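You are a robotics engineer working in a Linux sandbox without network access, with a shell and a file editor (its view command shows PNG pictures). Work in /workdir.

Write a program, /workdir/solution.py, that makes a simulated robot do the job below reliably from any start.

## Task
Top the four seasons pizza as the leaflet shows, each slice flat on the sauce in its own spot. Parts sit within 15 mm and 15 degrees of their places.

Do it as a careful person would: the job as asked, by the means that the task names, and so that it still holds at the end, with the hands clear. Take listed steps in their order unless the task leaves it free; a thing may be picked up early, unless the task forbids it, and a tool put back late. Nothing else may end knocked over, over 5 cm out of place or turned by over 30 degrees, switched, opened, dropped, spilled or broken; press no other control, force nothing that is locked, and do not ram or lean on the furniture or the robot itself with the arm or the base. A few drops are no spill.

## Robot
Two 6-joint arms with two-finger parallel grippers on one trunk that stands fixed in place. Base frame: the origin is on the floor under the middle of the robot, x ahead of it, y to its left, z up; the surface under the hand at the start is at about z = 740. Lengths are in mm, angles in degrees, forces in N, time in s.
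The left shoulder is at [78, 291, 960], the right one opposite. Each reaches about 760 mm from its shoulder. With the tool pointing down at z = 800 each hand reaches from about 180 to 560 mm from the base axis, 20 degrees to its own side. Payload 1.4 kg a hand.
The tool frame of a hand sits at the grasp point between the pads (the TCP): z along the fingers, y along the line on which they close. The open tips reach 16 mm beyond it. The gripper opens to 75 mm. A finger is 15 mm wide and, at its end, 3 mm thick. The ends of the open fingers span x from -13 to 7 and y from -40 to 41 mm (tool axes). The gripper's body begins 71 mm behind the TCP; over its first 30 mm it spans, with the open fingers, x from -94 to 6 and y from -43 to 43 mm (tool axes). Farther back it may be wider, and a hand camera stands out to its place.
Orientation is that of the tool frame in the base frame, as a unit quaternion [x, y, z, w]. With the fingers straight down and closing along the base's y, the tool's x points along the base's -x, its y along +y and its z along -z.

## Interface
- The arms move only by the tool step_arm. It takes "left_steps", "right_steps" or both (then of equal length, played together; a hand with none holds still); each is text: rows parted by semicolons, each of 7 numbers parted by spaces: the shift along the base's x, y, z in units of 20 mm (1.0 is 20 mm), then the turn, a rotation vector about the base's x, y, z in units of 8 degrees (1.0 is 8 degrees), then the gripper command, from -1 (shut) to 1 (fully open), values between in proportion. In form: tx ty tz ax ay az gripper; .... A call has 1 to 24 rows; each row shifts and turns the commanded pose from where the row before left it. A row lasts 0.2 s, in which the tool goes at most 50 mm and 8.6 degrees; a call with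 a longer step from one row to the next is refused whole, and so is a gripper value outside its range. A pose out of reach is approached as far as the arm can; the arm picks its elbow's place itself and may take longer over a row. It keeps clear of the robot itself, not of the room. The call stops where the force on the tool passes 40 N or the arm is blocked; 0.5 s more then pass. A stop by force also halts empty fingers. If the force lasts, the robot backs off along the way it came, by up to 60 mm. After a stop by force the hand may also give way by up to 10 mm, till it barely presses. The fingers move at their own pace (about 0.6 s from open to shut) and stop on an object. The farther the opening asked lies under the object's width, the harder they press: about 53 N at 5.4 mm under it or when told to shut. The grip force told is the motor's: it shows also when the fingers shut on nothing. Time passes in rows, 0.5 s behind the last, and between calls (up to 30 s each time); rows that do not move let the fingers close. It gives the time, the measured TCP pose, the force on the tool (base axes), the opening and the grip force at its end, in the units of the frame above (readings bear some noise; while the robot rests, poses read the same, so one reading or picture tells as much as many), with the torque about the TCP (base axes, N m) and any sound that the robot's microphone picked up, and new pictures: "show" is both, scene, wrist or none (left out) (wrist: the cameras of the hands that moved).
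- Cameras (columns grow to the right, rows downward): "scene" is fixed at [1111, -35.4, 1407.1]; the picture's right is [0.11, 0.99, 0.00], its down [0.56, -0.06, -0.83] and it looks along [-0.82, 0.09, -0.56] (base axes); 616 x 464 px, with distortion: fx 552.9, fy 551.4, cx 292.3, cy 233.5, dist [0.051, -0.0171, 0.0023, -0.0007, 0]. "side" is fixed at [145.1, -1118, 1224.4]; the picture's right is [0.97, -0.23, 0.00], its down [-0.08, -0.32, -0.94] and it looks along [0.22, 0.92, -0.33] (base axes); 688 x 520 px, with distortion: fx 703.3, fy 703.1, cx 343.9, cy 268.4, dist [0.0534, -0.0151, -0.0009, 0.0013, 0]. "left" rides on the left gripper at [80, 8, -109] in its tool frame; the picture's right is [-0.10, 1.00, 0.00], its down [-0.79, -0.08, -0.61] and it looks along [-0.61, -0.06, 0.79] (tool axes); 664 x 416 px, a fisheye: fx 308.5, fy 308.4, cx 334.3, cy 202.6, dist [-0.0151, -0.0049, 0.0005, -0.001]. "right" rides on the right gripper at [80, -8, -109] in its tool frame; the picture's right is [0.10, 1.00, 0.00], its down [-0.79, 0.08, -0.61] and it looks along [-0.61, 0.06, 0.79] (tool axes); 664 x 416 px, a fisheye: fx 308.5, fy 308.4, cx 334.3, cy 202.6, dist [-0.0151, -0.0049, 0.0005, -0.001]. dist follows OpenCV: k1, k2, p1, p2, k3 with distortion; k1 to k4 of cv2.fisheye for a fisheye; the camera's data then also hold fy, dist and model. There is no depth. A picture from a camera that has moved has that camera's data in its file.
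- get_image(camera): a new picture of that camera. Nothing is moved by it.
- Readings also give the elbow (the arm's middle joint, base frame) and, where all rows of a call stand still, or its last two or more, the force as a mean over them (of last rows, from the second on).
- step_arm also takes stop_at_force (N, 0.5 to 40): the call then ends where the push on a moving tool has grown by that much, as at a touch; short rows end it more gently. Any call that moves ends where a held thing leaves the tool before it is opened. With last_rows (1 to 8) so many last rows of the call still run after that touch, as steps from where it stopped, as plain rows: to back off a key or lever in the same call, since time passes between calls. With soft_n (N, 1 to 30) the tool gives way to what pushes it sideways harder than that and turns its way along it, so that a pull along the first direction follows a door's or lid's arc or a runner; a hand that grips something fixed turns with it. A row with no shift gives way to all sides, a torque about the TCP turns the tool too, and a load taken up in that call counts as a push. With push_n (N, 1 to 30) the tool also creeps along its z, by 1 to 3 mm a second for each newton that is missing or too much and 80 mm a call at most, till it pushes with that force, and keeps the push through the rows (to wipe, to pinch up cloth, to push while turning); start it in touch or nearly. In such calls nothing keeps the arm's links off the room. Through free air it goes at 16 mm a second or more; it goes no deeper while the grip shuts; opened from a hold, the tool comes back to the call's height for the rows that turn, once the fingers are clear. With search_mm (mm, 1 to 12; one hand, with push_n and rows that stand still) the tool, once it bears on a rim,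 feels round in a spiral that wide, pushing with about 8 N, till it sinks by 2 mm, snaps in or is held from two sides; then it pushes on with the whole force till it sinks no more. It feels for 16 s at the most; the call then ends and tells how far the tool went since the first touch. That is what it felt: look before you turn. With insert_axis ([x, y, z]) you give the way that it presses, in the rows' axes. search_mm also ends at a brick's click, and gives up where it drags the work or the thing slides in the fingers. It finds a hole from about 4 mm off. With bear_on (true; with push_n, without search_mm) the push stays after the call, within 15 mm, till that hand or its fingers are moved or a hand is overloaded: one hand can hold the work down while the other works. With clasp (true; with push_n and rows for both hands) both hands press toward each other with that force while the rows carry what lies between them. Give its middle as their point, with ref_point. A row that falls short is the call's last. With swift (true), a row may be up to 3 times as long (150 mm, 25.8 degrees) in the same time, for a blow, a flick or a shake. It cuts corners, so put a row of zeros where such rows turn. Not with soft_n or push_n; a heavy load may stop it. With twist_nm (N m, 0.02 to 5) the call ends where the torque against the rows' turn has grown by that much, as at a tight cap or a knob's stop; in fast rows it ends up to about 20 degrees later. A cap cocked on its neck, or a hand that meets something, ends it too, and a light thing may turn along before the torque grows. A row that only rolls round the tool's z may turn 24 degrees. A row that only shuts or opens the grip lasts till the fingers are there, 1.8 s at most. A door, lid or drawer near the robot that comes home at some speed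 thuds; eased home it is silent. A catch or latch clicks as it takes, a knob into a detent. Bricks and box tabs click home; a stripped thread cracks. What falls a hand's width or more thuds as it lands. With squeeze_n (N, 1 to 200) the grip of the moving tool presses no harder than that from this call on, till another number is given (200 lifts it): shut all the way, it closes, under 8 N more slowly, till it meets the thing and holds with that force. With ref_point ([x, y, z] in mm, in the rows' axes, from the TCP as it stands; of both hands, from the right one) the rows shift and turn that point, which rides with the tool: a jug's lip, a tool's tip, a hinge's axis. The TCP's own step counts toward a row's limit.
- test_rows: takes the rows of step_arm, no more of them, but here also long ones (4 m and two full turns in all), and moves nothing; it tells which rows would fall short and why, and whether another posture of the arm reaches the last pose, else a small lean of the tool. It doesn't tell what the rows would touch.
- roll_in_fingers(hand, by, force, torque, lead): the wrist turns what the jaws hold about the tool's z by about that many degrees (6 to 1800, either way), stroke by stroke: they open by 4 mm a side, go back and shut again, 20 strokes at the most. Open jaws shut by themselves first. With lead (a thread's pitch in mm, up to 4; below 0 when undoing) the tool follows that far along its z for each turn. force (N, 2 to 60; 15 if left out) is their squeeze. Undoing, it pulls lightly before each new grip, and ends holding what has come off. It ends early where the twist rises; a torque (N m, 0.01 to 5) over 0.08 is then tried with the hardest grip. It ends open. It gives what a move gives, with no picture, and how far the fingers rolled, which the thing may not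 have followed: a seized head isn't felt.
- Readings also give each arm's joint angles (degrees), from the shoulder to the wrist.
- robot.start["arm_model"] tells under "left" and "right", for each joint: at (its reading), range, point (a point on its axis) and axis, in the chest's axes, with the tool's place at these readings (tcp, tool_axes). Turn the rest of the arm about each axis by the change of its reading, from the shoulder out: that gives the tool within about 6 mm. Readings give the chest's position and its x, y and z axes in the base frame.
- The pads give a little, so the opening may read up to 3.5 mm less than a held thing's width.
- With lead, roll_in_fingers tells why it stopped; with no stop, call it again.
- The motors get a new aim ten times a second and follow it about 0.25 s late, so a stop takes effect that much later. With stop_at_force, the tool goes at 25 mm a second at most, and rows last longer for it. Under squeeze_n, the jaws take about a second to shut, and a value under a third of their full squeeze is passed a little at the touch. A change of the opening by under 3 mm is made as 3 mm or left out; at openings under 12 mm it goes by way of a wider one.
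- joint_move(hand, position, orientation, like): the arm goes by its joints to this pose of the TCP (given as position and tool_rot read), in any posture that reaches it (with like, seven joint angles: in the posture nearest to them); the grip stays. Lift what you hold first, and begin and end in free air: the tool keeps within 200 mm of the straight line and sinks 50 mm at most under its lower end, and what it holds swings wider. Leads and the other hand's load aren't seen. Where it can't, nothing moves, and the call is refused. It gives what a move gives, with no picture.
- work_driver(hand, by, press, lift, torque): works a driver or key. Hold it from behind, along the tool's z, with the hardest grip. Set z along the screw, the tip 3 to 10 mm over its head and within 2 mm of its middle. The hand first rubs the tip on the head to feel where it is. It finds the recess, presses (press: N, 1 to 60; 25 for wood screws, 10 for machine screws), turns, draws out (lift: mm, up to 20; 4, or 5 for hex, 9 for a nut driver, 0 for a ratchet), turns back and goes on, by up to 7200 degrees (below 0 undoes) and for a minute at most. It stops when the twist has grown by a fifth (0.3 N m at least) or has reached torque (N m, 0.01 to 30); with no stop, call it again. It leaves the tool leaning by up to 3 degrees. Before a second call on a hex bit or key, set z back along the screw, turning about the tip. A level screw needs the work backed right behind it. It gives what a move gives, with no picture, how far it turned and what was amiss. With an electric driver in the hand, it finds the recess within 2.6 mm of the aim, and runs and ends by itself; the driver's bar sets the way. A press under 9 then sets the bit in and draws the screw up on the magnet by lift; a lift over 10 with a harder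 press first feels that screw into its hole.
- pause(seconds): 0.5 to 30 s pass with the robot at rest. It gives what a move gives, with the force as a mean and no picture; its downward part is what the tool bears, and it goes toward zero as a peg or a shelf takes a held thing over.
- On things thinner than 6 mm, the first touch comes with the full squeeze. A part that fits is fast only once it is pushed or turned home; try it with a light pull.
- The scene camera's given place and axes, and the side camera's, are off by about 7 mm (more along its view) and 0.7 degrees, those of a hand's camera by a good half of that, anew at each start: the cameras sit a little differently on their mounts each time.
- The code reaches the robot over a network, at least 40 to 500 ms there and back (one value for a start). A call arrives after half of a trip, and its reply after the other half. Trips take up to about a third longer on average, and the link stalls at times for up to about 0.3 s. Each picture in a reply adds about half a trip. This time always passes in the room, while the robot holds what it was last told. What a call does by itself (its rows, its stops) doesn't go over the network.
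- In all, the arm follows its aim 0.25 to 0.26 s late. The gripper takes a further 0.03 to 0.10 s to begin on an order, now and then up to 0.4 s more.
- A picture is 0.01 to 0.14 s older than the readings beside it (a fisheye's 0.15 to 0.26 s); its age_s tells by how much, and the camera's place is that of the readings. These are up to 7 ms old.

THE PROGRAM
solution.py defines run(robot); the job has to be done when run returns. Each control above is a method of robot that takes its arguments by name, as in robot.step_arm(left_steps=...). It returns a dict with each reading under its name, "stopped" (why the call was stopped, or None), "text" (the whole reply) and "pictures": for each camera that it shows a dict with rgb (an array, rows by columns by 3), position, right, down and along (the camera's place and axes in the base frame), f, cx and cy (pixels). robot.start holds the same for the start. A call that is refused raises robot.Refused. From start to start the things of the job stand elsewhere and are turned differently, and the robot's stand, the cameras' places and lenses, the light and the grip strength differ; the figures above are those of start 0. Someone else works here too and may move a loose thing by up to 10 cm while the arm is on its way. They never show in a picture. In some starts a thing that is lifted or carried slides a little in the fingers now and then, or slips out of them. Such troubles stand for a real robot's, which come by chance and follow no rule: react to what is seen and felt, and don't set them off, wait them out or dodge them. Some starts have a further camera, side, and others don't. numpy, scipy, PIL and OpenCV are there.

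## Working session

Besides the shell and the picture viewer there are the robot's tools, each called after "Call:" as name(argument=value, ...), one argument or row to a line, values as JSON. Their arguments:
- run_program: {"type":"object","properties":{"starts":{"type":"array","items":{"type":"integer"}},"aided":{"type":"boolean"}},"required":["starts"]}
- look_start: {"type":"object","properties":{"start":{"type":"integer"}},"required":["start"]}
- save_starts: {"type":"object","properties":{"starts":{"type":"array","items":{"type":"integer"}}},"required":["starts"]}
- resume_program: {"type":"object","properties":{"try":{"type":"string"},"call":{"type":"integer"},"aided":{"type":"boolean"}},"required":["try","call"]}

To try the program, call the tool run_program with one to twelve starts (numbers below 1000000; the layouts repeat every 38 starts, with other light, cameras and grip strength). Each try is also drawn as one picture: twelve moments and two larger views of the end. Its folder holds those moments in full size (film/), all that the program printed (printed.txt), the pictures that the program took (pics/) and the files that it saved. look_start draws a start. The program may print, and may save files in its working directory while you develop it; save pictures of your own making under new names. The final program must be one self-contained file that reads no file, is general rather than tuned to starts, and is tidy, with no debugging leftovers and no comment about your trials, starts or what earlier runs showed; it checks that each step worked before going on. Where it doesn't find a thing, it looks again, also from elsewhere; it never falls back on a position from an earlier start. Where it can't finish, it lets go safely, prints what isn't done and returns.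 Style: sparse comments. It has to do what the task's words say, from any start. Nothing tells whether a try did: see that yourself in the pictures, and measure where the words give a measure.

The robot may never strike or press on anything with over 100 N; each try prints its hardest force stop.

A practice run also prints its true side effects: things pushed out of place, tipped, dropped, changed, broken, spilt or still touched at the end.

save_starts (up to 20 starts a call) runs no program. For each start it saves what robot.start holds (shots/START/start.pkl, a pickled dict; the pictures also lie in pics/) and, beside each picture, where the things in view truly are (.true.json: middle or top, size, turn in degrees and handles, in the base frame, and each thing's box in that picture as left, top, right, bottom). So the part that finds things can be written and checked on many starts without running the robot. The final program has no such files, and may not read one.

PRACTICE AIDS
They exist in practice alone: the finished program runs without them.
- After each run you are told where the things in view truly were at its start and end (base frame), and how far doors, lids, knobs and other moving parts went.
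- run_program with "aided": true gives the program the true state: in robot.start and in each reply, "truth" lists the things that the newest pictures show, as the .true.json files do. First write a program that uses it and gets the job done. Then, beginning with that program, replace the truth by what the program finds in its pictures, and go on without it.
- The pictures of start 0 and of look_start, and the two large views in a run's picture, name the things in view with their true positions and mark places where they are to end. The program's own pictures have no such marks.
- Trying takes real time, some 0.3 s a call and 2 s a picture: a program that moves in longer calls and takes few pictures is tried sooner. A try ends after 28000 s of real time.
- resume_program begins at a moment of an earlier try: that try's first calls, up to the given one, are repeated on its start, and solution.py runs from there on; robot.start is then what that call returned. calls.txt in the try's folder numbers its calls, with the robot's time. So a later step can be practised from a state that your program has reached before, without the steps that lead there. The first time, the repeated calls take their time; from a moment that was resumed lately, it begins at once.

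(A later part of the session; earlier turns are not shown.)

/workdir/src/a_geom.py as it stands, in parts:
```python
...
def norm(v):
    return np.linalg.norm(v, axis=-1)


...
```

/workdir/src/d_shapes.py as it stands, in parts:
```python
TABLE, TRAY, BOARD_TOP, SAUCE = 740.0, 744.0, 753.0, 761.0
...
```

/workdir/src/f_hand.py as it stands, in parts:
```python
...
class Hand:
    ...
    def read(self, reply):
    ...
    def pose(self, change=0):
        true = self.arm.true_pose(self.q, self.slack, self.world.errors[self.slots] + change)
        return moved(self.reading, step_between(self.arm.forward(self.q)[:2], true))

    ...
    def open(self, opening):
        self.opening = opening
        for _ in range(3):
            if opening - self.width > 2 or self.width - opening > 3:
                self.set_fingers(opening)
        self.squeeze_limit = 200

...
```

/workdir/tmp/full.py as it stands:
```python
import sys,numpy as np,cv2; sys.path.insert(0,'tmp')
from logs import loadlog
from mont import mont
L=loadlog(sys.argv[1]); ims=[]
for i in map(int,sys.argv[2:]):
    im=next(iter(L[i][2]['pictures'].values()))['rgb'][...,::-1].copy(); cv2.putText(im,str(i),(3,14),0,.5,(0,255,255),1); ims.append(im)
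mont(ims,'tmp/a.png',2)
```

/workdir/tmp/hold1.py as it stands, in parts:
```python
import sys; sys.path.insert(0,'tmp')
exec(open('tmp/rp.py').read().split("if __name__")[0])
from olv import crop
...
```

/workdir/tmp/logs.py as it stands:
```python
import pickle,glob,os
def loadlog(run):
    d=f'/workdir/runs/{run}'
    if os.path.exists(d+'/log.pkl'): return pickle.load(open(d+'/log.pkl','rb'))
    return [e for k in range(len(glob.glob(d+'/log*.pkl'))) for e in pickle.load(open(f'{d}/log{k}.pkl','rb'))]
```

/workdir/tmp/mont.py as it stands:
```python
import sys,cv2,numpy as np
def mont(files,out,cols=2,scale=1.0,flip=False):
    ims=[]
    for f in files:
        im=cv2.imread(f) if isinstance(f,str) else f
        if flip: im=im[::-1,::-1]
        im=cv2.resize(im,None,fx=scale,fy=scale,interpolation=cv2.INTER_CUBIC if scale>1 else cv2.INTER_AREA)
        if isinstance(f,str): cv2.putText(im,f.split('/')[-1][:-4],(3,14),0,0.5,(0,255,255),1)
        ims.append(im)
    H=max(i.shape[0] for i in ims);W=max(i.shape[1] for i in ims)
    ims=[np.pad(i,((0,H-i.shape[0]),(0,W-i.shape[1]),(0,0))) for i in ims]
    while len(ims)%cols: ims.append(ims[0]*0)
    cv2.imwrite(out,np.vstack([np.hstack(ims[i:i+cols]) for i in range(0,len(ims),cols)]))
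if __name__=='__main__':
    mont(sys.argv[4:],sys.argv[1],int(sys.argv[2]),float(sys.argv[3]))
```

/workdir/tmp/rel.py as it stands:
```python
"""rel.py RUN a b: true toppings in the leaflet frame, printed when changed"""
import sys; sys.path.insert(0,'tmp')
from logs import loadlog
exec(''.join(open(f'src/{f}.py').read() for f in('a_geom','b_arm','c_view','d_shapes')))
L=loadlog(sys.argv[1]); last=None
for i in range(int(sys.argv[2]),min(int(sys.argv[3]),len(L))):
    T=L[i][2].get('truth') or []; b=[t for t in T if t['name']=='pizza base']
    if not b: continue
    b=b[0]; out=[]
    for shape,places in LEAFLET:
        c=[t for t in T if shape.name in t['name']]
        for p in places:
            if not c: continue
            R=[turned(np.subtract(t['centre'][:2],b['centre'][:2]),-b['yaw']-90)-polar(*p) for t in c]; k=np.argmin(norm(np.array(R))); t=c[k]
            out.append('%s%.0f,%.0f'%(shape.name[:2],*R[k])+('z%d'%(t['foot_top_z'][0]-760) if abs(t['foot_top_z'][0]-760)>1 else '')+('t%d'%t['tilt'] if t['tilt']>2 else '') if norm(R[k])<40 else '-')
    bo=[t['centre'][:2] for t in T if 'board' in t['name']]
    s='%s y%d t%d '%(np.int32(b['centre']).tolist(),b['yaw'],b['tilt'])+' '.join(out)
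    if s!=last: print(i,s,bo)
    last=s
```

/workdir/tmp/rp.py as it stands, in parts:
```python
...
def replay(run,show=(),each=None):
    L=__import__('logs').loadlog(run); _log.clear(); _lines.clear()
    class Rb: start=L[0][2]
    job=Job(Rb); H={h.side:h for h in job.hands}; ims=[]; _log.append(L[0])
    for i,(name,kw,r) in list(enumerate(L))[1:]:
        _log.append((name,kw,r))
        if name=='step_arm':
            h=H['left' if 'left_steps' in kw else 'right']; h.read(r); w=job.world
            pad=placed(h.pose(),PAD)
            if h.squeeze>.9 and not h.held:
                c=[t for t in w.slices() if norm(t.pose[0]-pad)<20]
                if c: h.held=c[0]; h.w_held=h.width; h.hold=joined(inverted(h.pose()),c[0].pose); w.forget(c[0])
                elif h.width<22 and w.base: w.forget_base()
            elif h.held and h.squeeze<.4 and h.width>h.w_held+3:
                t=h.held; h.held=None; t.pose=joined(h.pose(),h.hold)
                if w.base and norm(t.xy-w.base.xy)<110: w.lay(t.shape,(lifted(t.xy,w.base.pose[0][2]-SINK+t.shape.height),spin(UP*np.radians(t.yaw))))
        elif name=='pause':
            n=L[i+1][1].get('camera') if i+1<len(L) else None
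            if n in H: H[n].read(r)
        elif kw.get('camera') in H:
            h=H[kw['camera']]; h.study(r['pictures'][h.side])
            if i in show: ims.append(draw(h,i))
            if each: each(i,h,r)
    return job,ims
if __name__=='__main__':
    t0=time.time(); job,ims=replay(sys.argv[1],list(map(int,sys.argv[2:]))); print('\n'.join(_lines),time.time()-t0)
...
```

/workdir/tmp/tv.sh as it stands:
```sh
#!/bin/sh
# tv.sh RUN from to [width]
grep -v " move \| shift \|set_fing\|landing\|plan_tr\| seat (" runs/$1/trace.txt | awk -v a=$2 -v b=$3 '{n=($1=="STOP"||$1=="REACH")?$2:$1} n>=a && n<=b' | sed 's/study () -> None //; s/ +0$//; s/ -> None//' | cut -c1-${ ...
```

Call:
run_program(
  starts=[31,15,5,28],
  aided=true,
)

```text
start 31: the program ran to its end; ended at 813 s after 471 calls; force stops 0; side effects: none; picture: runs/025_start31/film.png
truly, at the start (base frame, mm): pizza base middle [587.0, 98.0, 761.0], turned -72.0 degrees; mozzarella slice middle [602.0, -183.0, 750.0], turned -92.0 degrees; tomato slice middle [544.0, 468.0, 745.0], turned 52.0 degrees; tomato slice middle [429.0, 466.0, 745.0], turned -14.0 degrees; tomato slice middle [358.0, 353.0, 745.0], turned -87.0 degrees; mushroom slice middle [450.0, 301.0, 749.0], turned -90.0 degrees; mushroom slice middle [530.0, 301.0, 749.0], turned -90.0 degrees; mushroom slice middle [610.0, 301.0, 749.0], turned -90.0 degrees; courgette slice middle [420.0, -257.0, 749.0], turned -92.0 degrees; courgette slice middle [500.0, -260.0, 749.0], turned -92.0 degrees; courgette slice middle [580.0, -263.0, 749.0], turned -92.0 degrees; olive ring middle [382.0, -176.0, 749.0], turned -92.0 degrees; olive ring middle [432.0, -178.0, 749.0], turned -92.0 degrees; olive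 ring middle [482.0, -179.0, 749.0], turned -92.0 degrees; olive ring middle [532.0, -181.0, 749.0], turned -92.0 degrees; bread tray middle [480.0, -585.0, 755.0], turned -90.0 degrees
truly, at the end (base frame, mm): pizza base middle [609.0, 48.0, 761.0], turned -87.0 degrees; mozzarella slice middle [606.0, 48.0, 766.0], turned -61.0 degrees; tomato slice middle [637.0, 80.0, 766.0], turned 2.0 degrees; tomato slice middle [638.0, 125.0, 766.0], turned -144.0 degrees; tomato slice middle [680.0, 89.0, 766.0], turned -97.0 degrees; mushroom slice middle [685.0, 15.0, 765.0], turned -87.0 degrees; mushroom slice middle [646.0, -26.0, 765.0], turned -87.0 degrees; mushroom slice middle [640.0, 19.0, 765.0], turned -87.0 degrees; courgette slice middle [539.0, 12.0, 766.0], turned -61.0 degrees; courgette slice middle [575.0, -29.0, 766.0], turned -42.0 degrees; courgette slice middle [575.0, 12.0, 766.0], turned -52.0 degrees; olive ring middle [531.0, 75.0, 765.0], turned -57.0 degrees; olive ring middle [548.0, 105.0, 765.0], turned -71.0 degrees; olive ring middle [576.0, 83.0, 765.0], turned -138.0 degrees; olive ring middle [573.0, 125.0, 765.0], turned -62.0 degrees; bread tray middle [480.0, -585.0, 755.0], turned -90.0 degrees
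The pizza is topped.
OK 3 5 4 2 4/0 2/0 1/0 2 1 5 4 1 2 1 yaw -87 calls 472 pics 69 real 2105

start 15: the program ran to its end; ended at 577 s after 413 calls; force stops 0; side effects: none; picture: runs/025_start15/film.png
truly, at the start (base frame, mm): pizza base middle [362.0, 175.0, 762.0], turned 1.0 degrees; mozzarella slice middle [541.0, -205.0, 750.0], turned -82.0 degrees; tomato slice middle [352.0, 406.0, 749.0], turned 44.0 degrees; tomato slice middle [448.0, 466.0, 745.0], turned -95.0 degrees; tomato slice middle [260.0, 403.0, 745.0], turned -84.0 degrees; mushroom slice middle [349.0, 302.0, 749.0], turned -90.0 degrees; mushroom slice middle [429.0, 301.0, 749.0], turned -90.0 degrees; mushroom slice middle [510.0, 301.0, 749.0], turned -90.0 degrees; courgette slice middle [373.0, -308.0, 749.0], turned -82.0 degrees; courgette slice middle [453.0, -297.0, 749.0], turned -82.0 degrees; courgette slice middle [532.0, -287.0, 749.0], turned -82.0 degrees; olive ring middle [323.0, -234.0, 749.0], turned -82.0 degrees; olive ring middle [373.0, -227.0, 749.0], turned -82.0 degrees; olive ring middle [422.0, -221.0, 749.0], turned -82.0 degrees; olive ring middle [472.0, -214.0, 749.0], turned -82.0 degrees; steel topping tray middle [430.0, 341.0, 745.0], turned -90.0 degrees
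truly, at the end (base frame, mm): pizza base middle [449.0, 52.0, 761.0], turned -89.0 degrees; mozzarella slice middle [449.0, 50.0, 766.0], turned -53.0 degrees; tomato slice middle [479.0, 85.0, 765.0], turned -35.0 degrees; tomato slice middle [484.0, 129.0, 765.0], turned 93.0 degrees; tomato slice middle [522.0, 91.0, 765.0], turned -135.0 degrees; mushroom slice middle [475.0, 22.0, 765.0], turned -90.0 degrees; mushroom slice middle [485.0, -20.0, 765.0], turned -88.0 degrees; mushroom slice middle [521.0, 19.0, 765.0], turned -90.0 degrees; courgette slice middle [413.0, -23.0, 765.0], turned -33.0 degrees; courgette slice middle [417.0, 18.0, 765.0], turned -42.0 degrees; courgette slice middle [373.0, 14.0, 765.0], turned -42.0 degrees; olive ring middle [389.0, 111.0, 765.0], turned -130.0 degrees; olive ring middle [413.0, 130.0, 765.0], turned -41.0 degrees; olive ring middle [413.0, 87.0, 765.0], turned -43.0 degrees; olive ring middle [370.0, 81.0, 765.0], turned -34.0 degrees; steel topping tray middle [430.0, 341.0, 745.0], turned -90.0 degrees
The pizza is topped.
OK 2 3 1 2 7/-1 2/1 3/-1 1 1 2 1 3 1 1 yaw -89 calls 414 pics 62 real 1450

start 5: the program ran to its end; ended at 723 s after 444 calls; force stops 0; side effects: none; picture: runs/025_start5/film.png
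truly, at the start (base frame, mm): pizza base middle [433.0, -93.0, 761.0], turned -93.0 degrees; mozzarella slice middle [486.0, -305.0, 750.0], turned -88.0 degrees; tomato slice middle [385.0, 255.0, 749.0], turned 122.0 degrees; tomato slice middle [216.0, 369.0, 745.0], turned -131.0 degrees; tomato slice middle [486.0, 295.0, 749.0], turned -106.0 degrees; mushroom slice middle [314.0, 189.0, 749.0], turned -88.0 degrees; mushroom slice middle [394.0, 191.0, 749.0], turned -88.0 degrees; mushroom slice middle [474.0, 193.0, 749.0], turned -88.0 degrees; courgette slice middle [308.0, -391.0, 749.0], turned -88.0 degrees; courgette slice middle [388.0, -388.0, 749.0], turned -88.0 degrees; courgette slice middle [468.0, -386.0, 749.0], turned -88.0 degrees; olive ring middle [266.0, -312.0, 749.0], turned -88.0 degrees; olive ring middle [316.0, -311.0, 749.0], turned -88.0 degrees; olive ring middle [366.0, -309.0, 749.0], turned -88.0 degrees; olive ring middle [416.0, -307.0, 749.0], turned -88.0 degrees; round pizza board middle [401.0, -48.0, 746.0], turned -97.0 degrees
truly, at the end (base frame, mm): pizza base middle [400.0, -50.0, 761.0], turned -89.0 degrees; mozzarella slice middle [397.0, -51.0, 766.0], turned -48.0 degrees; tomato slice middle [433.0, 28.0, 766.0], turned 61.0 degrees; tomato slice middle [430.0, -17.0, 766.0], turned 49.0 degrees; tomato slice middle [473.0, -11.0, 766.0], turned -147.0 degrees; mushroom slice middle [473.0, -85.0, 765.0], turned -86.0 degrees; mushroom slice middle [432.0, -77.0, 765.0], turned -88.0 degrees; mushroom slice middle [435.0, -122.0, 765.0], turned -85.0 degrees; courgette slice middle [322.0, -88.0, 766.0], turned -78.0 degrees; courgette slice middle [364.0, -128.0, 766.0], turned 22.0 degrees; courgette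 slice middle [364.0, -87.0, 766.0], turned -38.0 degrees; olive ring middle [320.0, -20.0, 765.0], turned 31.0 degrees; olive ring middle [338.0, 8.0, 765.0], turned -38.0 degrees; olive ring middle [363.0, -15.0, 765.0], turned 33.0 degrees; olive ring middle [366.0, 28.0, 765.0], turned -38.0 degrees; thumb nut middle [326.0, 514.0, 748.0], turned 180.0 degrees
The pizza is topped.
OK 3 3 3 2 6/1 3/4 1/3 4 2 4 2 1 2 2 yaw -89 calls 445 pics 68 real 1763

start 28: the program ran to its end; ended at 1046 s after 601 calls; force stops 0; side effects: none; picture: runs/025_start28/film.png
truly, at the start (base frame, mm): pizza base middle [481.0, 76.0, 761.0], turned 115.0 degrees; mozzarella slice middle [657.0, -286.0, 750.0], turned -100.0 degrees; tomato slice middle [699.0, 291.0, 745.0], turned 172.0 degrees; tomato slice middle [403.0, 416.0, 745.0], turned 46.0 degrees; tomato slice middle [622.0, 306.0, 749.0], turned -20.0 degrees; mushroom slice middle [440.0, 243.0, 749.0], turned -89.0 degrees; mushroom slice middle [520.0, 245.0, 749.0], turned -89.0 degrees; mushroom slice middle [600.0, 247.0, 749.0], turned -89.0 degrees; courgette slice middle [466.0, -333.0, 749.0], turned -100.0 degrees; courgette slice middle [544.0, -347.0, 749.0], turned -100.0 degrees; courgette slice middle [623.0, -361.0, 749.0], turned -100.0 degrees; olive ring middle [441.0, -247.0, 749.0], turned -100.0 degrees; olive ring middle [490.0, -256.0, 749.0], turned -100.0 degrees; olive ring middle [539.0, -265.0, 749.0], turned -100.0 degrees; olive ring middle [588.0, -274.0, 749.0], turned -100.0 degrees; steel topping tray middle [519.0, 285.0, 745.0], turned -89.0 degrees
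truly, at the end (base frame, mm): pizza base middle [577.0, -2.0, 761.0], turned -90.0 degrees; mozzarella slice middle [572.0, -3.0, 766.0], turned -72.0 degrees; tomato slice middle [610.0, 70.0, 765.0], turned -139.0 degrees; tomato slice middle [645.0, 35.0, 765.0], turned 36.0 degrees; tomato slice middle [605.0, 27.0, 765.0], turned -2.0 degrees; mushroom slice middle [642.0, -42.0, 765.0], turned -94.0 degrees; mushroom slice middle [609.0, -31.0, 765.0], turned -91.0 degrees; mushroom slice middle [572.0, -77.0, 765.0], turned -94.0 degrees; courgette slice middle [536.0, -80.0, 765.0], turned -32.0 degrees; courgette slice middle [502.0, -39.0, 765.0], turned -63.0 degrees; courgette slice middle [538.0, -38.0, 765.0], turned -63.0 degrees; olive ring middle [550.0, 32.0, 765.0], turned -80.0 degrees; olive ring middle [567.0, 80.0, 765.0], turned -66.0 degrees; olive ring middle [544.0, 50.0, 765.0], turned -144.0 degrees; olive ring middle [546.0, 15.0, 765.0], turned -66.0 degrees; thumb nut middle [476.0, 564.0, 748.0], turned 180.0 degrees
Not done: mushroom, olive, olive, olive, olive
FAIL 5 7 5 7 5/-1 40/-4 9/-4 6 5 0 8 22 27 49 yaw -90 calls 602 pics 115 real 3102
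```

```bash
cd /workdir; cp -r src src_025; ls runs/025_*; tmp/tv.sh 025_start28 0 2000 150 | grep -v study | head -120
```

```text
runs/025_start15:
calls.txt
film
film.png
log0.pkl
log1.pkl
log2.pkl
pics
printed.txt
solution.py
times.pkl
trace.txt

runs/025_start28:
calls.txt
film
film.png
log0.pkl
log1.pkl
log2.pkl
log3.pkl
log4.pkl
pics
printed.txt
solution.py
times.pkl
trace.txt

runs/025_start31:
calls.txt
film
film.png
log0.pkl
log1.pkl
log2.pkl
log3.pkl
pics
printed.txt
solution.py
times.pkl
trace.txt

runs/025_start5:
calls.txt
film
film.png
log0.pkl
log1.pkl
log2.pkl
pics
printed.txt
solution.py
times.pkl
trace.txt
5 6s L bas(-24,-7,0,-3) tom(2,-2,2) tom(-1,-20,-2) mus(-10,-17,-0,-4) mus(-10,-11,0,-5) mus(-11,-5,0,-4)
1 6s search ((L R) f) -> True (toma[405, 414, 753] toma[621, 286, 753] mush[590, 230, 755] mush[510, 234, 755] mush[429, 238, 755])(spot[0, 0]) +4
5 6s forget_base () 
8 13s L bas(-8,-8,1,-4)
1 13s find_base () -> True  +7
12 23s R bas(-8,-7,1,-2) boa(-10,-10,-0)
8 23s find_board ()  +4
15 30s R bas(-8,-7,1,-1) boa(-9,-8,-0)
18 41s shut () -> 16.0  +1
12 51s stroke (R [[384.9,-4.5,763.1,310.0,14.0],[419.6,-50.5,763.1,326.7,14.0],[465.9,-84.9,763.1,343.3,14.0],[519.9,-105.0,763.1,360.0,14.0]]) -> [51
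24 51s forget_base () 
27 54s R boa(-12,-7,-0) bas(-9,-7,0,-0)
24 54s find_base ([519.5,9.8]) -> True  +3
30 62s R boa(-11,-8,-0) bas(-9,-7,0,-0)
32 70s shut () -> 16.3  +1
27 80s stroke (R [[411.1,-61.8,762.9,310.0,14.0],[446.8,-94.0,762.9,324.2,14.0],[489.3,-116.6,762.9,338.3,14.0],[536.0,-128.0,762.9,352.5,14.0]]) -> [
38 80s forget_base () 
41 84s R boa(-12,-7,-0) bas(-10,-7,0,-1) moz(-13,-8,0)
38 84s find_base ([550.9,-14.5]) -> True  +3
45 96s L tom(-9,-8,1) mus(-8,-7,0,1) bas(-9,-7,0,-1) tom(-9,-8,1)
47 105s shut () -> 15.0  +1
41 116s stroke (L [[576.3,101.0,762.9,350.0,20.0],[520.0,111.3,762.9,366.7,20.0],[463.2,105.2,762.9,383.3,20.0],[410.4,83.4,762.9,400.0,20.0]]) -> [48
54 116s forget_base () 
57 121s L mus(-8,-7,0,1) mus(-8,-7,0,0) boa(-10,-7,-0) tom(-8,-6,0) bas(-10,-7,1,-0)
54 121s find_base ([484.5,-4.4]) -> True  +3
61 130s R boa(-10,-7,-0) bas(-10,-8,0,-0) oli(-10,-9,0) oli(-9,-9,0)
63 137s shut () -> 15.6  +1
57 145s stroke (R [[428.9,-104.0,763.1,330.0,14.0],[450.6,-105.3,763.1,335.8,14.0],[472.2,-104.4,763.1,341.7,14.0],[493.7,-101.2,763.1,347.5,14.0]]) -
69 145s forget_base () 
72 149s R mus(-8,-7,-0,-0) boa(-11,-7,-0) bas(-9,-7,0,-0)
69 149s find_base ([518.5,10.9]) -> True  +3
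12 149s seat_base ()  +60
72 149s search ((R L) f) -> True (toma[394, 409, 753] toma[613, 299, 756] mush[591, 240, 755] mush[511, 238, 755] mush[431, 236, 755] mozz[648, -294, 
75 155s R boa moz(-11,-8,0) cou(-11,-9,-0)
78 163s pinch (45.5) -> True w44.2 F2.5 +2
72 164s pick (mozz[648, -294, 757] spot[0, 0]) -> R  +9
84 170s R tom(-9,-8,1) mus(-8,-8,0,1) mus(-8,-7,0,0) mus(-8,-7,-0,-1) boa(-11,-8,-0) bas(-10,-8,0,-0) Hmoz(-9,-8,-0)
93 181s R tom(-9,-9,0) mus(-8,-8,0,2) mus(-8,-8,0,0) mus(-8,-7,-0,-1) boa(-11,-8,-0) bas(-10,-8,0,-0) moz(-10,-8,1)
81 181s place (R spot[0, 0])  +12
93 181s search ((L R) f) -> True (toma[395, 409, 753] toma[613, 297, 755] mush[591, 239, 755] mush[511, 237, 755] mush[431, 236, 755] toma[691, 283, 7
97 190s L tom(-8,-8,0) mus(-8,-8,0,1) tom(-8,-8,1)
99 201s pinch (39.5) -> True w39.1 F1.0 +6
93 203s pick (toma[613, 297, 755] spot[34, 34]) -> L  +13
109 208s L mus(-7,-8,0,1) mus(-8,-8,0,0) boa(-11,-8,-0) tom(-7,-8,0) bas(-10,-9,0,-0) moz(-10,-9,1) Htom(-11,-10,1)
115 217s L mus(-7,-8,-0,1) mus(-8,-8,0,0) boa(-11,-8,-0) tom(-7,-9,0) bas(-10,-9,0,-0) moz(-10,-9,1) tom(-9,-9,0)
106 217s place (L spot[34, 34])  +9
115 217s search ((L R) f) -> True (toma[395, 409, 753] mush[592, 239, 755] mush[511, 237, 755] mush[431, 236, 755] toma[692, 282, 751] oliv[429, -257,
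118 224s L tom(-7,-9,1)
120 231s pinch (39.5) -> True w38.1 F1.3 +2
115 233s pick (toma[692, 282, 751] spot[37, 75]) -> L  +8
126 238s L tom(-7,-7,0) mus(-7,-9,0,1) mus(-7,-8,0,0) mus(-9,-8,0,-1) bas(-10,-9,0,-0) moz(-10,-9,1) tom(-10,-9,1) Htom(-10,-10,-0)
131 246s L tom(-7,-8,1) mus(-7,-9,-0,1) mus(-7,-8,0,0) mus(-9,-8,0,-1) bas(-10,-9,0,-1) moz(-10,-9,1) tom(-10,-9,1) tom(-9,-9,0)
123 246s place (L spot[37, 75])  +8
131 246s search ((L R) f) -> True (toma[396, 408, 752] mush[592, 238, 755] mush[512, 237, 755] mush[431, 235, 755] oliv[429, -257, 755] oliv[479, -267
134 253s L tom(-7,-7,0) mus(-7,-9,0,1) mus(-7,-8,0,0) mus(-9,-7,0,-1)
136 259s pinch (39.5) -> True w38.4 F1.2 +2
131 261s pick (toma[396, 408, 752] spot[75, 37]) -> L  +8
142 267s L mus(-7,-9,0,1) boa(-11,-9,-0) bas(-10,-9,0,-1) moz(-11,-9,1) tom(-9,-9,1) tom(-8,-9,1) Htom(-10,-9,1)
148 276s L mus(-7,-8,0,1) boa(-11,-8,-0) bas(-10,-8,0,-0) moz(-11,-8,1) tom(-9,-8,1) tom(-9,-8,1) tom(-8,-8,0)
139 276s place (L spot[75, 37])  +9
148 276s search ((L R) f) -> True (mush[592, 239, 755] mush[512, 237, 755] mush[431, 236, 755] oliv[429, -256, 755] oliv[479, -266, 755] cour[611, -37
151 282s L mus(-7,-9,0,1) mus(-8,-8,0,0) mus(-9,-7,0,-1) boa moz(-11,-8,1)
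153 288s pinch (34.4) -> True w33.7 F2.0 +2
148 289s pick (mush[512, 237, 755] spot[32, -34]) -> L  +8
159 294s L boa(-11,-8,-0) bas(-10,-8,0,-0) moz(-10,-8,1) tom(-10,-8,1) tom(-9,-8,1) tom(-9,-9,0) Hmus(-11,-8,1,-3)
165 302s L boa(-11,-8,-0) bas(-10,-8,0,-1) moz(-10,-8,1) tom(-10,-8,1) tom(-9,-8,1) tom(-9,-9,1) mus(-10,-9,0,-1)
156 302s place (L spot[32, -34])  +9
165 302s search ((L R) f) -> True (mush[592, 238, 755] mush[431, 236, 755] oliv[429, -256, 755] oliv[479, -266, 755] cour[612, -371, 755])(spot[35, -7
168 308s L mus(-7,-9,0,1) moz(-10,-8,1) mus(-10,-9,1,-1)
170 314s pinch (34.4) -> True w33.7 F1.1 +2
165 316s pick (mush[592, 238, 755] spot[35, -75]) -> L  +8
176 321s L boa(-11,-8,-0) bas(-10,-8,0,-0) moz(-10,-8,1) tom(-10,-8,1) tom(-9,-8,1) mus(-10,-9,1,-1) Hmus(-11,-7,0,4)
181 328s L boa(-11,-8,-0) oli(-12,-9,0) oli(-12,-9,0) bas(-10,-8,0,-0) tom(-9,-8,1) mus(-10,-8,1,-1) mus(-10,-9,1,-1)
173 328s place (L spot[35, -75])  +8
181 328s search ((L R) f) -> True (mush[431, 236, 755] oliv[429, -256, 755] oliv[478, -265, 755] cour[611, -371, 755])(spot[73, -37])
184 334s L mus(-8,-7,0,-1)
186 343s pinch (34.4) -> True w34.0 F1.1 +5
181 345s pick (mush[431, 236, 755] spot[73, -37]) -> L  +11
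195 350s L boa(-11,-8,-0) bas(-10,-8,0,-1) moz(-10,-8,1) tom(-10,-8,1) tom(-9,-8,1) mus(-10,-8,1,-1) mus(-10,-8,1,-1) Hmus(-11,-10,1,-3)
204 362s L boa(-11,-8,-0) bas(-10,-8,0,-1) moz(-10,-9,1) tom(-10,-8,1) tom(-9,-8,1) mus(-9,-9,1,0) mus(-11,-8,1,-1) mus(-10,-9,1,-2)
192 362s place (L spot[73, -37])  +12
204 362s search ((R L) f) -> True (oliv[429, -255, 755] oliv[478, -265, 755] cour[612, -371, 755])(spot[-34, -34])
208 372s R cou(-12,-10,-0) oli(-12,-8,0)
210 378s pinch (36.0) -> True w34.7 F2.0 +2
204 380s pick (cour[612, -371, 755] spot[-34, -34]) -> R  +9
216 385s R boa(-12,-8,-0) bas(-10,-8,0,-1) tom(-10,-8,1) mus(-11,-8,1,-1) Hcou(-8,-6,-1)
222 393s R boa(-12,-8,-0) bas(-10,-9,0,-1) moz(-10,-9,1) tom(-10,-8,1) tom(-9,-8,1) mus(-10,-9,1,0) mus(-11,-8,1,-1) cou(-9,-7,-0)
213 393s place (R spot[-34, -34])  +9
225 398s R oli(-13,-7,1) oli(-12,-7,1) bas(-10,-8,0,-1) moz(-10,-8,1) mus(-10,-9,1,0) mus(-11,-8,1,-1) mus(-10,-9,1,-1) oli(-12,-8,0) cou(-9,-7,0) cou
222 398s search ((R L) f) -> True (oliv[428, -254, 756] oliv[478, -263, 756] oliv[576, -282, 755] cour[452, -340, 755] cour[531, -356, 755] oliv[527, 
228 402s R boa oli(-13,-7,1) oli(-13,-7,1) mus(-10,-9,1,0) mus(-11,-8,1,-0) mus(-10,-9,1,-1) cou(-13,-8,0) cou(-13,-8,0) oli(-12,-8,-0)
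231 409s pinch (36.0) -> True w35.0 F1.8 +2
225 411s pick (cour[452, -340, 755] spot[-37, -75]) -> R  +9
237 415s R boa(-12,-8,-0) bas(-10,-8,0,-1) moz(-10,-8,1) tom(-10,-8,1) mus(-11,-8,1,-0) Hcou(-9,-6,-0)
244 423s R boa(-12,-8,-0) bas(-10,-8,0,-1) moz(-10,-8,1) tom(-10,-8,1) tom(-9,-8,1) mus(-11,-8,1,-0) cou(-10,-6,0) cou(-10,-7,0)
234 423s place (R spot[-37, -75])  +10
244 423s search ((R L) f) -> True (oliv[428, -254, 756] oliv[478, -263, 756] oliv[576, -282, 755] cour[531, -355, 755] oliv[527, -273, 755])(spot[-75,
247 429s R boa oli(-13,-7,1) oli(-12,-8,0) cou(-12,-8,-0) oli(-12,-7,0)
249 434s pinch (36.0) -> True w35.4 F1.5 +2
244 436s pick (cour[531, -355, 755] spot[-75, -37]) -> R  +8
255 441s R boa(-12,-8,-0) bas(-10,-8,0,-1) moz(-10,-8,1) tom(-10,-8,1) mus(-11,-8,1,-0) cou(-10,-7,1) Hcou(-8,-7,-0)
262 449s R boa(-12,-8,-0) bas(-10,-9,0,-1) moz(-10,-8,1) tom(-10,-8,1) tom(-9,-8,1) tom(-9,-8,1) mus(-11,-8,1,-0) cou(-10,-7,1) cou(-10,-7,0) cou(-10,
252 449s place (R spot[-75, -37])  +10
262 449s search ((R L) f) -> True (oliv[428, -254, 756] oliv[477, -263, 756] oliv[576, -282, 755] oliv[527, -273, 755])(spot[-35, 35])
265 454s R oli(-13,-7,1) bas(-10,-8,0,-1) moz(-10,-8,1) mus(-10,-9,1,1) mus(-11,-8,1,-0) cou(-10,-7,1) cou(-11,-7,1) cou(-10,-7,0)
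268 474s pinch (19.9) -> True w17.3 F1.3 +13
262 476s pick (oliv[428, -254, 756] spot[-35, 35]) -> R  +20
285 482s R boa(-12,-9,-0) bas(-10,-8,0,-1) moz(-10,-8,1) tom(-9,-8,1) tom(-9,-8,1) mus(-10,-8,1,0) mus(-11,-8,1,-0) mus(-10,-8,1,-1) cou(-10,-7,0) cou
293 492s R boa(-12,-8,-0) bas(-10,-8,0,-1) moz(-10,-8,1) tom(-9,-8,1) tom(-9,-8,1) mus(-10,-8,1,0) mus(-10,-8,1,-0) mus(-10,-8,1,-0) cou(-10,-7,0) oli
282 492s place (R spot[-35, 35])  +11
293 492s search ((R L) f) -> True (oliv[477, -263, 756] oliv[576, -282, 755] oliv[527, -273, 755])(spot[-31, 78])
296 498s R boa oli(-13,-7,1) moz(-10,-8,1) tom(-9,-8,1) mus(-10,-8,1,0) mus(-11,-8,1,-0) mus(-10,-8,1,0) cou(-10,-7,0) oli(-12,-8,0) cou(-11,-7,1)
298 504s pinch (19.9) -> True w18.7 F1.2 +2
293 506s pick (oliv[477, -263, 756] spot[-31, 78]) -> R  +8
304 512s R bas(-10,-8,0,-1) moz(-10,-8,1) tom(-9,-8,1) tom(-9,-8,1) tom(-9,-8,1) mus(-10,-8,1,0) mus(-10,-9,1,-0) cou(-10,-7,0) oli(-8,-7,0) Holi(-8,-
310 519s R bas(-10,-8,0,-1) moz(-10,-8,1) tom(-9,-8,1) tom(-9,-8,1) tom(-9,-8,1) mus(-10,-8,1,0) mus(-10,-8,1,-0) oli(-9,-7,0) oli(-9,-7,0)
301 519s place (R spot[-31, 78])  +9
310 519s search ((R L) f) -> True (oliv[576, -282, 755] oliv[527, -273, 755])(spot[-59, 59])
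313 525s R oli(-12,-8,0) oli(-12,-8,0)
315 533s pinch (19.9) -> True w17.7 F1.5 +5
```

```bash
cd /workdir; tmp/tv.sh 025_start28 330 2000 130 | grep -v " [LR] [a-z][a-z][a-z][( ]" | head -90; python3 tmp/rel.py 025_start28 340 420
```

```text
332 550s search ((R L) f) -> True (oliv[576, -282, 755])(spot[-78, 31])
338 563s pinch (19.9) -> True w18.7 F1.3 +2
332 565s pick (oliv[576, -282, 755] spot[-78, 31]) -> R  +9
341 582s place (R spot[-78, 31])  +13
357 604s push ([563.4,-17.5]) -> True  +8
365 604s forget_base () 
365 608s find_base ([563.4,-17.5]) -> True  +3
373 625s shut () -> 15.6  +1
368 635s stroke (R [[447.8,-16.8,763.1,450.0,14.0],[449.6,-47.9,763.1,459.2,14.0],[456.4,-78.3,763.1,468.3,14.0],[467.9,-107.3,763
380 635s forget_base () 
380 640s find_base ([570.4,-54.3]) -> True  +3
388 657s shut () -> 16.0  +1
383 665s stroke (R [[472.7,-104.8,763.1,480.0,14.0],[457.8,-74.3,763.1,470.0,14.0],[448.3,-41.6,763.1,460.0,14.0],[444.7,-7.8,763.
394 665s forget_base () 
394 669s find_base ([560.0,-7.3]) -> True  +3
400 676s forget_base () 
400 676s R 
397 676s stroke (R [[456.0,34.0,763.0,430.0,14.0],[445.2,-7.1,763.0,442.5,14.0],[443.6,-49.5,763.0,455.0,14.0],[451.2,-91.3,763.0,
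400 676s forget_base () 
400 681s find_base ([564.0,-5.3]) -> True  +3
406 688s forget_base () 
406 688s R 
403 688s stroke (R [[456.0,33.6,763.2,430.0,14.0],[445.3,-7.5,763.2,442.5,14.0],[443.7,-49.9,763.2,455.0,14.0],[451.3,-91.7,763.2,
406 688s forget_base () 
406 693s find_base ([564.1,-5.8]) -> True  +3
414 708s shut () -> 15.3  +1
409 719s stroke (R [[450.5,14.1,762.9,440.0,14.0],[447.1,-28.2,762.9,452.5,14.0],[452.9,-70.3,762.9,465.0,14.0],[467.6,-110.1,762.
421 719s forget_base () 
421 724s find_base ([570.1,-57.2]) -> True  +3
429 740s shut () -> 15.6  +1
424 749s stroke (R [[477.1,-118.9,763.2,480.0,14.0],[459.4,-80.3,763.2,467.5,14.0],[450.4,-38.8,763.2,455.0,14.0],[450.7,3.7,763.2
435 749s forget_base () 
435 753s find_base ([564.7,-10.9]) -> True  +3
441 760s forget_base () 
441 760s R 
438 760s stroke (R [[459.2,31.7,762.9,430.0,14.0],[448.9,-6.5,762.9,441.7,14.0],[446.5,-46.1,762.9,453.3,14.0],[452.1,-85.3,762.9,
441 760s forget_base () 
441 765s find_base ([567.3,-7.6]) -> True  +3
449 782s shut () -> 16.0  +1
444 792s stroke (R [[459.3,31.5,763.3,430.0,14.0],[449.0,-6.8,763.3,441.7,14.0],[446.6,-46.4,763.3,453.3,14.0],[452.2,-85.6,763.3,
456 792s forget_base () 
456 797s find_base ([563.7,-56.6]) -> True  +3
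464 812s shut () -> 16.0  +1
459 822s stroke (R [[458.2,-93.1,763.1,470.0,14.0],[447.5,-52.0,763.1,457.5,14.0],[445.9,-9.5,763.1,445.0,14.0],[453.5,32.2,763.1,
471 822s forget_base () 
471 826s find_base ([563.7,-3.0]) -> True  +3
357 826s seat_base ()  +117
474 837s pick (toma[553, 29, 771] spot[34, 34])  +4
478 844s pick (toma[523, -8, 771] spot[75, 37])  +3
490 864s L 
500 884s R 
504 892s L 
507 898s L 
513 912s L boa
517 918s R 
526 934s R 
530 941s L 
533 945s L 
536 949s L 
539 954s L 
548 966s L boa
567 995s R 
573 1003s R 
594 1033s R boa
481 1041s search ((L R) f) -> False (oliv[557, 72, 771] mush[561, -85, 772] oliv[534, 41, 771] oliv[537, 7, 771])(spot[35, -75]) +
340 [522, 20, 761] y-88 t0 mo-1,0 to-1,-3 to0,-0 to-2,-0 mu0,4 mu-1,-2 mu-0,0 co-4,-3 co-1,-3 co-3,-3 ol-2,0 ol1,-3 ol0,-1 ol19,27 []
341 [522, 20, 761] y-88 t0 mo-1,0 to-1,-3 to0,-0 to-2,-0 mu0,4 mu-1,-2 mu-0,0 co-4,-3 co-1,-3 co-3,-3 ol-2,0 ol1,-3 ol0,-1 ol-1,-5z14 [[575.0, -9.0]]
344 [522, 20, 761] y-88 t0 mo-1,0 to-1,-3 to0,-0 to-2,-0 mu0,4 mu-1,-2 mu-0,0 co-4,-3 co-1,-3 co-3,-3 ol-2,0 ol1,-3 ol0,-1 ol-0,-3z14 [[575.0, -9.0]]
346 [522, 20, 761] y-88 t0 mo-1,0 to-1,-3 to0,-0 to-2,-0 mu0,4 mu-1,-2 mu-0,0 co-4,-3 co-1,-3 co-3,-3 ol-2,0 ol1,-3 ol0,-1 ol1,-3z14 [[575.0, -9.0]]
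347 [522, 20, 761] y-88 t0 mo-1,0 to-1,-3 to0,-0 to-2,-0 mu0,4 mu-1,-2 mu-0,0 co-4,-3 co-1,-3 co-3,-3 ol-2,0 ol1,-3 ol0,-1 ol-0,-3 [[575.0, -9.0]]
359 [560, -1, 761] y-86 t0 mo-2,0 to-2,-3 to-1,-0 to-3,1 mu-1,5 mu-3,-1 mu-2,1 co-4,-2 co-3,-1 co-4,-1 ol-2,1 ol-0,-2 ol-1,-1 ol-0,-2 [[575.0, -9.0]]
360 [564, -3, 761] y-86 t0 mo-2,0 to-2,-3 to-1,-0 to-3,1 mu-1,4 mu-2,-1 mu-2,1 co-4,-2 co-3,-1 co-4,-2 ol-2,-0 ol-0,-2 ol-1,-2 ol-0,-3 [[575.0, -9.0]]
361 [573, -8, 761] y-86 t0 mo-1,0 to-2,-3 to-1,-0 to-3,1 mu0,5 mu-2,-1 mu-1,2 co-3,-2 co-2,-1 co-4,-2 ol-2,-0 ol-0,-3 ol0,-2 ol1,-3 [[575.0, -9.0]]
373 [575, -8, 762] y-86 t0 mo-2,0 to-3,-3 to-2,-0 to-5,3 mu-5,5 mu-9,-1 mu-12,-2 co-4,-2 co-3,-1 co-2,-4 ol0,-0 ol4,-2 ol15,-6 ol6,-7 [[575.0, -9.0]]
374 [584, -36, 761] y-60 t0 mo-2,-1 to-2,-5 to-1,-3 to-4,-1 mu-7,3 mu-11,-3 mu-14,-5 co-4,-3 co-3,-4 co1,-2 ol10,-1 ol11,-1 ol29,-8 ol18,-6 [[575.0, -9.0]]
375 [584, -37, 761] y-59 t0 mo-3,-2 to-2,-6 to-1,-3 to-4,-1 mu-7,3 mu-12,-3 mu-14,-5 co-5,-3 co-4,-3 co1,-2 ol10,-1 ol11,-1 ol28,-8 ol17,-5 [[575.0, -10.0]]
376 [583, -38, 761] y-59 t0 mo-2,-2 to-2,-6 to-1,-4 to-4,-1 mu-6,2 mu-10,-4 mu-13,-5 co-3,-4 co-2,-5 co2,-3 ol9,-2 ol10,-2 ol28,-9 ol17,-7 [[575.0, -10.0]]
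388 [584, -38, 761] y-59 t0 mo-2,-2 to-3,-5 to-1,-3 to-5,-1 mu-5,2 mu-17,-2 mu-14,-5 co-3,-4 co-3,-4 co1,-3 ol10,-1 ol11,-1 ol28,-8 ol17,-7 [[575.0, -10.0]]
389 [574, 3, 762] y-84 t0 mo-2,-2 to-3,-6 to-1,-3 to-5,-1 mu-5,3 mu-17,-3 mu-13,-5 co-4,-4 co-3,-3 co2,-2 ol10,-1 ol11,-1 ol29,-9 ol18,-6 [[575.0, -9.0]]
390 [574, 4, 762] y-84 t0 mo-3,-2 to-4,-7 to-1,-4 to-6,-2 mu-6,3 mu-18,-3 mu-14,-6 co-5,-4 co-4,-3 co1,-2 ol9,-1 ol9,-2 ol29,-9 ol21,-13 [[575.0, -9.0]]
391 [574, 4, 762] y-84 t0 mo-3,-2 to-4,-7 to-1,-4 to-6,-2 mu-6,3 mu-18,-3 mu-14,-6 co-5,-4 co-4,-3 co1,-2 ol9,-1 ol8,-2 ol29,-9 ol27,-20 [[575.0, -9.0]]
392 [574, 4, 761] y-84 t0 mo-2,-2 to-3,-7 to-1,-3 to-5,-2 mu-6,3 mu-18,-3 mu-14,-6 co-5,-4 co-4,-3 co1,-1 ol10,-1 ol9,-1 ol29,-8 ol30,-15 [[575.0, -9.0]]
414 [575, 3, 761] y-85 t1 mo-2,-2 to-3,-5 to-1,-3 to-6,-1 mu-4,3 mu-25,-2 mu-12,-4 co-4,-3 co-2,-3 co1,-1 ol10,-1 ol8,-1 ol29,-8 ol30,-15 [[575.0, -9.0]]
415 [588, -51, 762] y-54 t0 mo-3,-2 to-3,-5 to-1,-3 to-5,-1 mu-3,3 - mu-12,-4 co-4,-3 co-3,-4 co1,-1 ol10,-1 ol9,-2 ol28,-8 ol32,-15 [[575.0, -9.0]]
416 [588, -52, 762] y-53 t0 mo-3,-1 to-4,-6 to-1,-3 to-6,-1 mu-3,3 - mu-12,-5 co-4,-3 co-4,-3 co1,-0 ol9,-1 ol14,-2 ol28,-8 - [[575.0, -10.0]]
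417 [587, -53, 762] y-53 t0 mo-3,-2 to-4,-6 to-2,-4 to-6,-1 mu-2,3 mu-40,-1 mu-12,-5 co-4,-5 co-3,-4 co2,-2 ol10,-2 ol13,-3 ol28,-10 - [[575.0, -10.0]]
418 [587, -53, 761] y-53 t0 mo-3,-2 to-4,-6 to-2,-4 to-6,-1 mu-2,3 mu-40,-1 mu-12,-5 co-4,-5 co-3,-4 co2,-2 ol10,-2 ol13,-3 ol28,-10 - [[575.0, -10.0]]
```

```bash
cd /workdir; tmp/tv.sh 025_start28 355 480 230 | grep " [LR] " | cut -c1-200; python3 tmp/full.py 025_start28 367 382 2>&1 | tail -3
```

```text
357 585s R boa(-12,-8,-0) bas(-10,-8,0,-1) moz(-10,-8,1) tom(-9,-8,1) tom(-9,-8,1) tom(-9,-8,1) mus(-10,-8,1,-0) mus(-11,-8,1,-1) cou(-9,-7,0) cou(-11,-8,1) cou(-10,-7,0) oli(-9,-7,0) oli(-9,-7,0) oli
368 608s R boa(-11,-9,-0) bas(-10,-9,0,-68) moz(-11,-8,1) mus(-10,-8,0,-1) mus(-10,-9,0,-0) cou(-10,-7,-0) cou(-10,-8,-0) cou(-10,-8,-0) oli(-10,-7,-0) oli(-10,-7,-0) oli(-9,-7,-0)
371 616s R bas(-10,-9,0,-68) moz(-10,-8,1) mus(-9,-9,0,-1) cou(-9,-7,-0) cou(-10,-8,-0) cou(-10,-8,-0) oli(-9,-7,-0) oli(-8,-7,-0) tom(-8,-8,0) oli(-8,-7,-0)
383 640s R boa(-11,-8,-0) bas(-11,-9,0,-0) moz(-10,-9,1) tom(-9,-9,0) mus(-10,-9,0,-0) cou(-11,-8,-0) cou(-11,-9,0) oli(-10,-7,-0) oli(-10,-7,-0) oli(-10,-7,-0)
386 648s R bas(-10,-9,-0,-0) moz(-10,-8,0) tom(-10,-6,0) tom(-9,-8,0) mus(-10,-9,0,-0) cou(-11,-7,0) cou(-11,-8,-0) oli(-10,-7,0) oli(-10,-6,-0) oli(-10,-7,-0) mus(-10,-8,0,-1)
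397 669s R boa(-11,-9,-0) bas(-10,-9,0,-67) moz(-10,-9,1) cou(-9,-8,-0) tom(-9,-8,0) mus(-9,-9,0,-0) cou(-10,-7,0) cou(-10,-8,0) oli(-9,-7,-0)
400 676s R 
403 681s R boa(-11,-9,-1) bas(-10,-10,0,-133) moz(-10,-9,1) mus(-10,-9,0,-2) mus(-9,-9,0,0) cou(-9,-8,0) cou(-9,-8,-0) cou(-10,-9,-0) oli(-12,-10,4)
406 688s R 
409 693s R boa(-11,-9,-1) bas(-10,-10,0,-133) moz(-10,-9,1) mus(-10,-9,1,-1) mus(-10,-9,1,-0) cou(-10,-8,0) cou(-9,-8,0) cou(-10,-8,0) oli(-12,-10,4)
412 700s R bas(-10,-10,-0,-133) moz(-9,-9,1) mus(-9,-9,0,-0) cou(-9,-8,-0) cou(-9,-8,-1) oli(-11,-10,3)
424 724s R boa(-10,-8,-1) bas(-10,-8,0,1) moz(-11,-8,1) tom(-9,-8,0) mus(-9,-9,0,-2) cou(-11,-8,0) cou(-10,-8,-0) cou(-10,-8,0) oli(-10,-7,-0)
427 732s R boa(-10,-8,-1) bas(-10,-8,-0,0) moz(-10,-8,0) tom(-10,-6,0) tom(-10,-7,0) mus(-10,-8,0,-1) cou(-11,-7,0) cou(-11,-7,0) oli(-10,-7,0) mus(-10,-8,0,-1)
438 753s R boa(-10,-9,-1) bas(-11,-10,0,-66) moz(-10,-9,1) tom(-8,-8,0) mus(-9,-9,0,1) cou(-11,-8,-0) cou(-10,-9,0) cou(-9,-8,-0)
441 760s R 
444 765s R boa(-10,-9,-1) bas(-11,-10,0,-133) moz(-10,-9,1) tom(-8,-8,-0) mus(-10,-9,0,-0) mus(-9,-9,0,0) cou(-11,-8,0) cou(-10,-9,0) cou(-9,-7,-0)
447 773s R bas(-10,-11,0,-134) moz(-9,-9,1) tom(-7,-8,-0) mus(-9,-9,0,0) cou(-9,-9,-0) cou(-9,-8,-0)
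459 797s R boa(-10,-9,-1) bas(-11,-9,0,-2) moz(-11,-8,1) mus(-10,-9,0,-2) cou(-10,-9,0) cou(-11,-8,-0) cou(-11,-9,0) oli(-10,-8,-0)
462 805s R bas(-10,-9,-0,-1) moz(-10,-9,0) tom(-9,-8,0) mus(-10,-10,-0,-1) cou(-10,-9,0) cou(-10,-8,-0) oli(-9,-8,0) oli(-9,-8,-0)
474 826s R boa(-10,-9,-1) bas(-10,-9,0,-1) moz(-9,-9,1) tom(-8,-9,0) cou(-11,-8,1) cou(-9,-7,0) cou(-11,-8,1) mus(-10,-9,0,0)
478 837s L boa(-10,-9,-1) bas(-11,-8,0,-0) moz(-10,-9,1) tom(-9,-9,1) mus(-10,-10,0,-0) cou(-11,-8,1) oli(-8,-9,0) oli(-9,-9,0) mus(-11,-8,1,-0) cou(-13,6,7) cou(-17,6,7) tom(-8,-11,-0)
```

View /workdir/tmp/a.png

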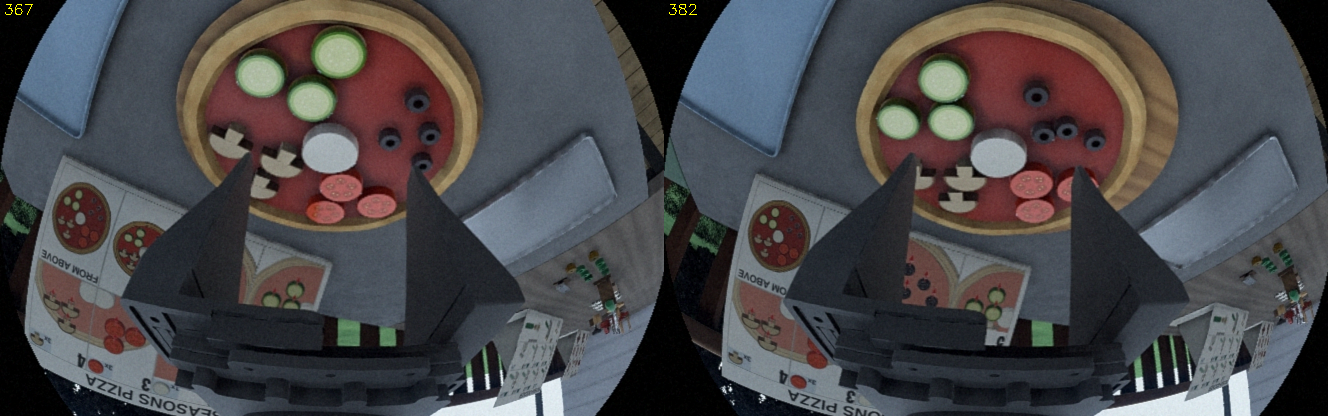

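```bash
cd /workdir
cat > tmp/yaw1.py <<'EOF'
"""collect base discovery views: yaw1.py RUN... -> tmp/disc_RUN.pkl"""
import sys; sys.path.insert(0,'tmp')
exec(open('tmp/rp.py').read().split("if __name__")[0])
for run in sys.argv[1:]:
    out=[]
    def each(i,h,r):
        b=[t for t in r.get('truth') or [] if t['name']=='pizza base']
        if b and h.reading[0][2]>SAUCE+65 and not h.held and norm(h.view.pose[0][:2]-b[0]['centre'][:2])<330:
            out.append(dict(run=run,i=i,pic=r['pictures'][h.side],pose=h.view.pose,gains=h.gains,tool=h.pose(),width=h.width,truth=r['truth']))
    replay(run,(),each); pickle.dump(out,open(f'tmp/disc_{run}.pkl','wb')); print(run,len(out))
EOF
(python3 tmp/yaw1.py 025_start28 025_start5 023_start11 024_start37 > /tmp/y1.txt 2>&1 &
python3 tmp/yaw1.py 025_start31 025_start15 024_start30 023_start37 > /tmp/y2.txt 2>&1; wait); cat /tmp/y1.txt /tmp/y2.txt
```

```text
025_start28 26
025_start5 6
023_start11 19
024_start37 10
025_start31 6
025_start15 7
024_start30 9
023_start37 13
```

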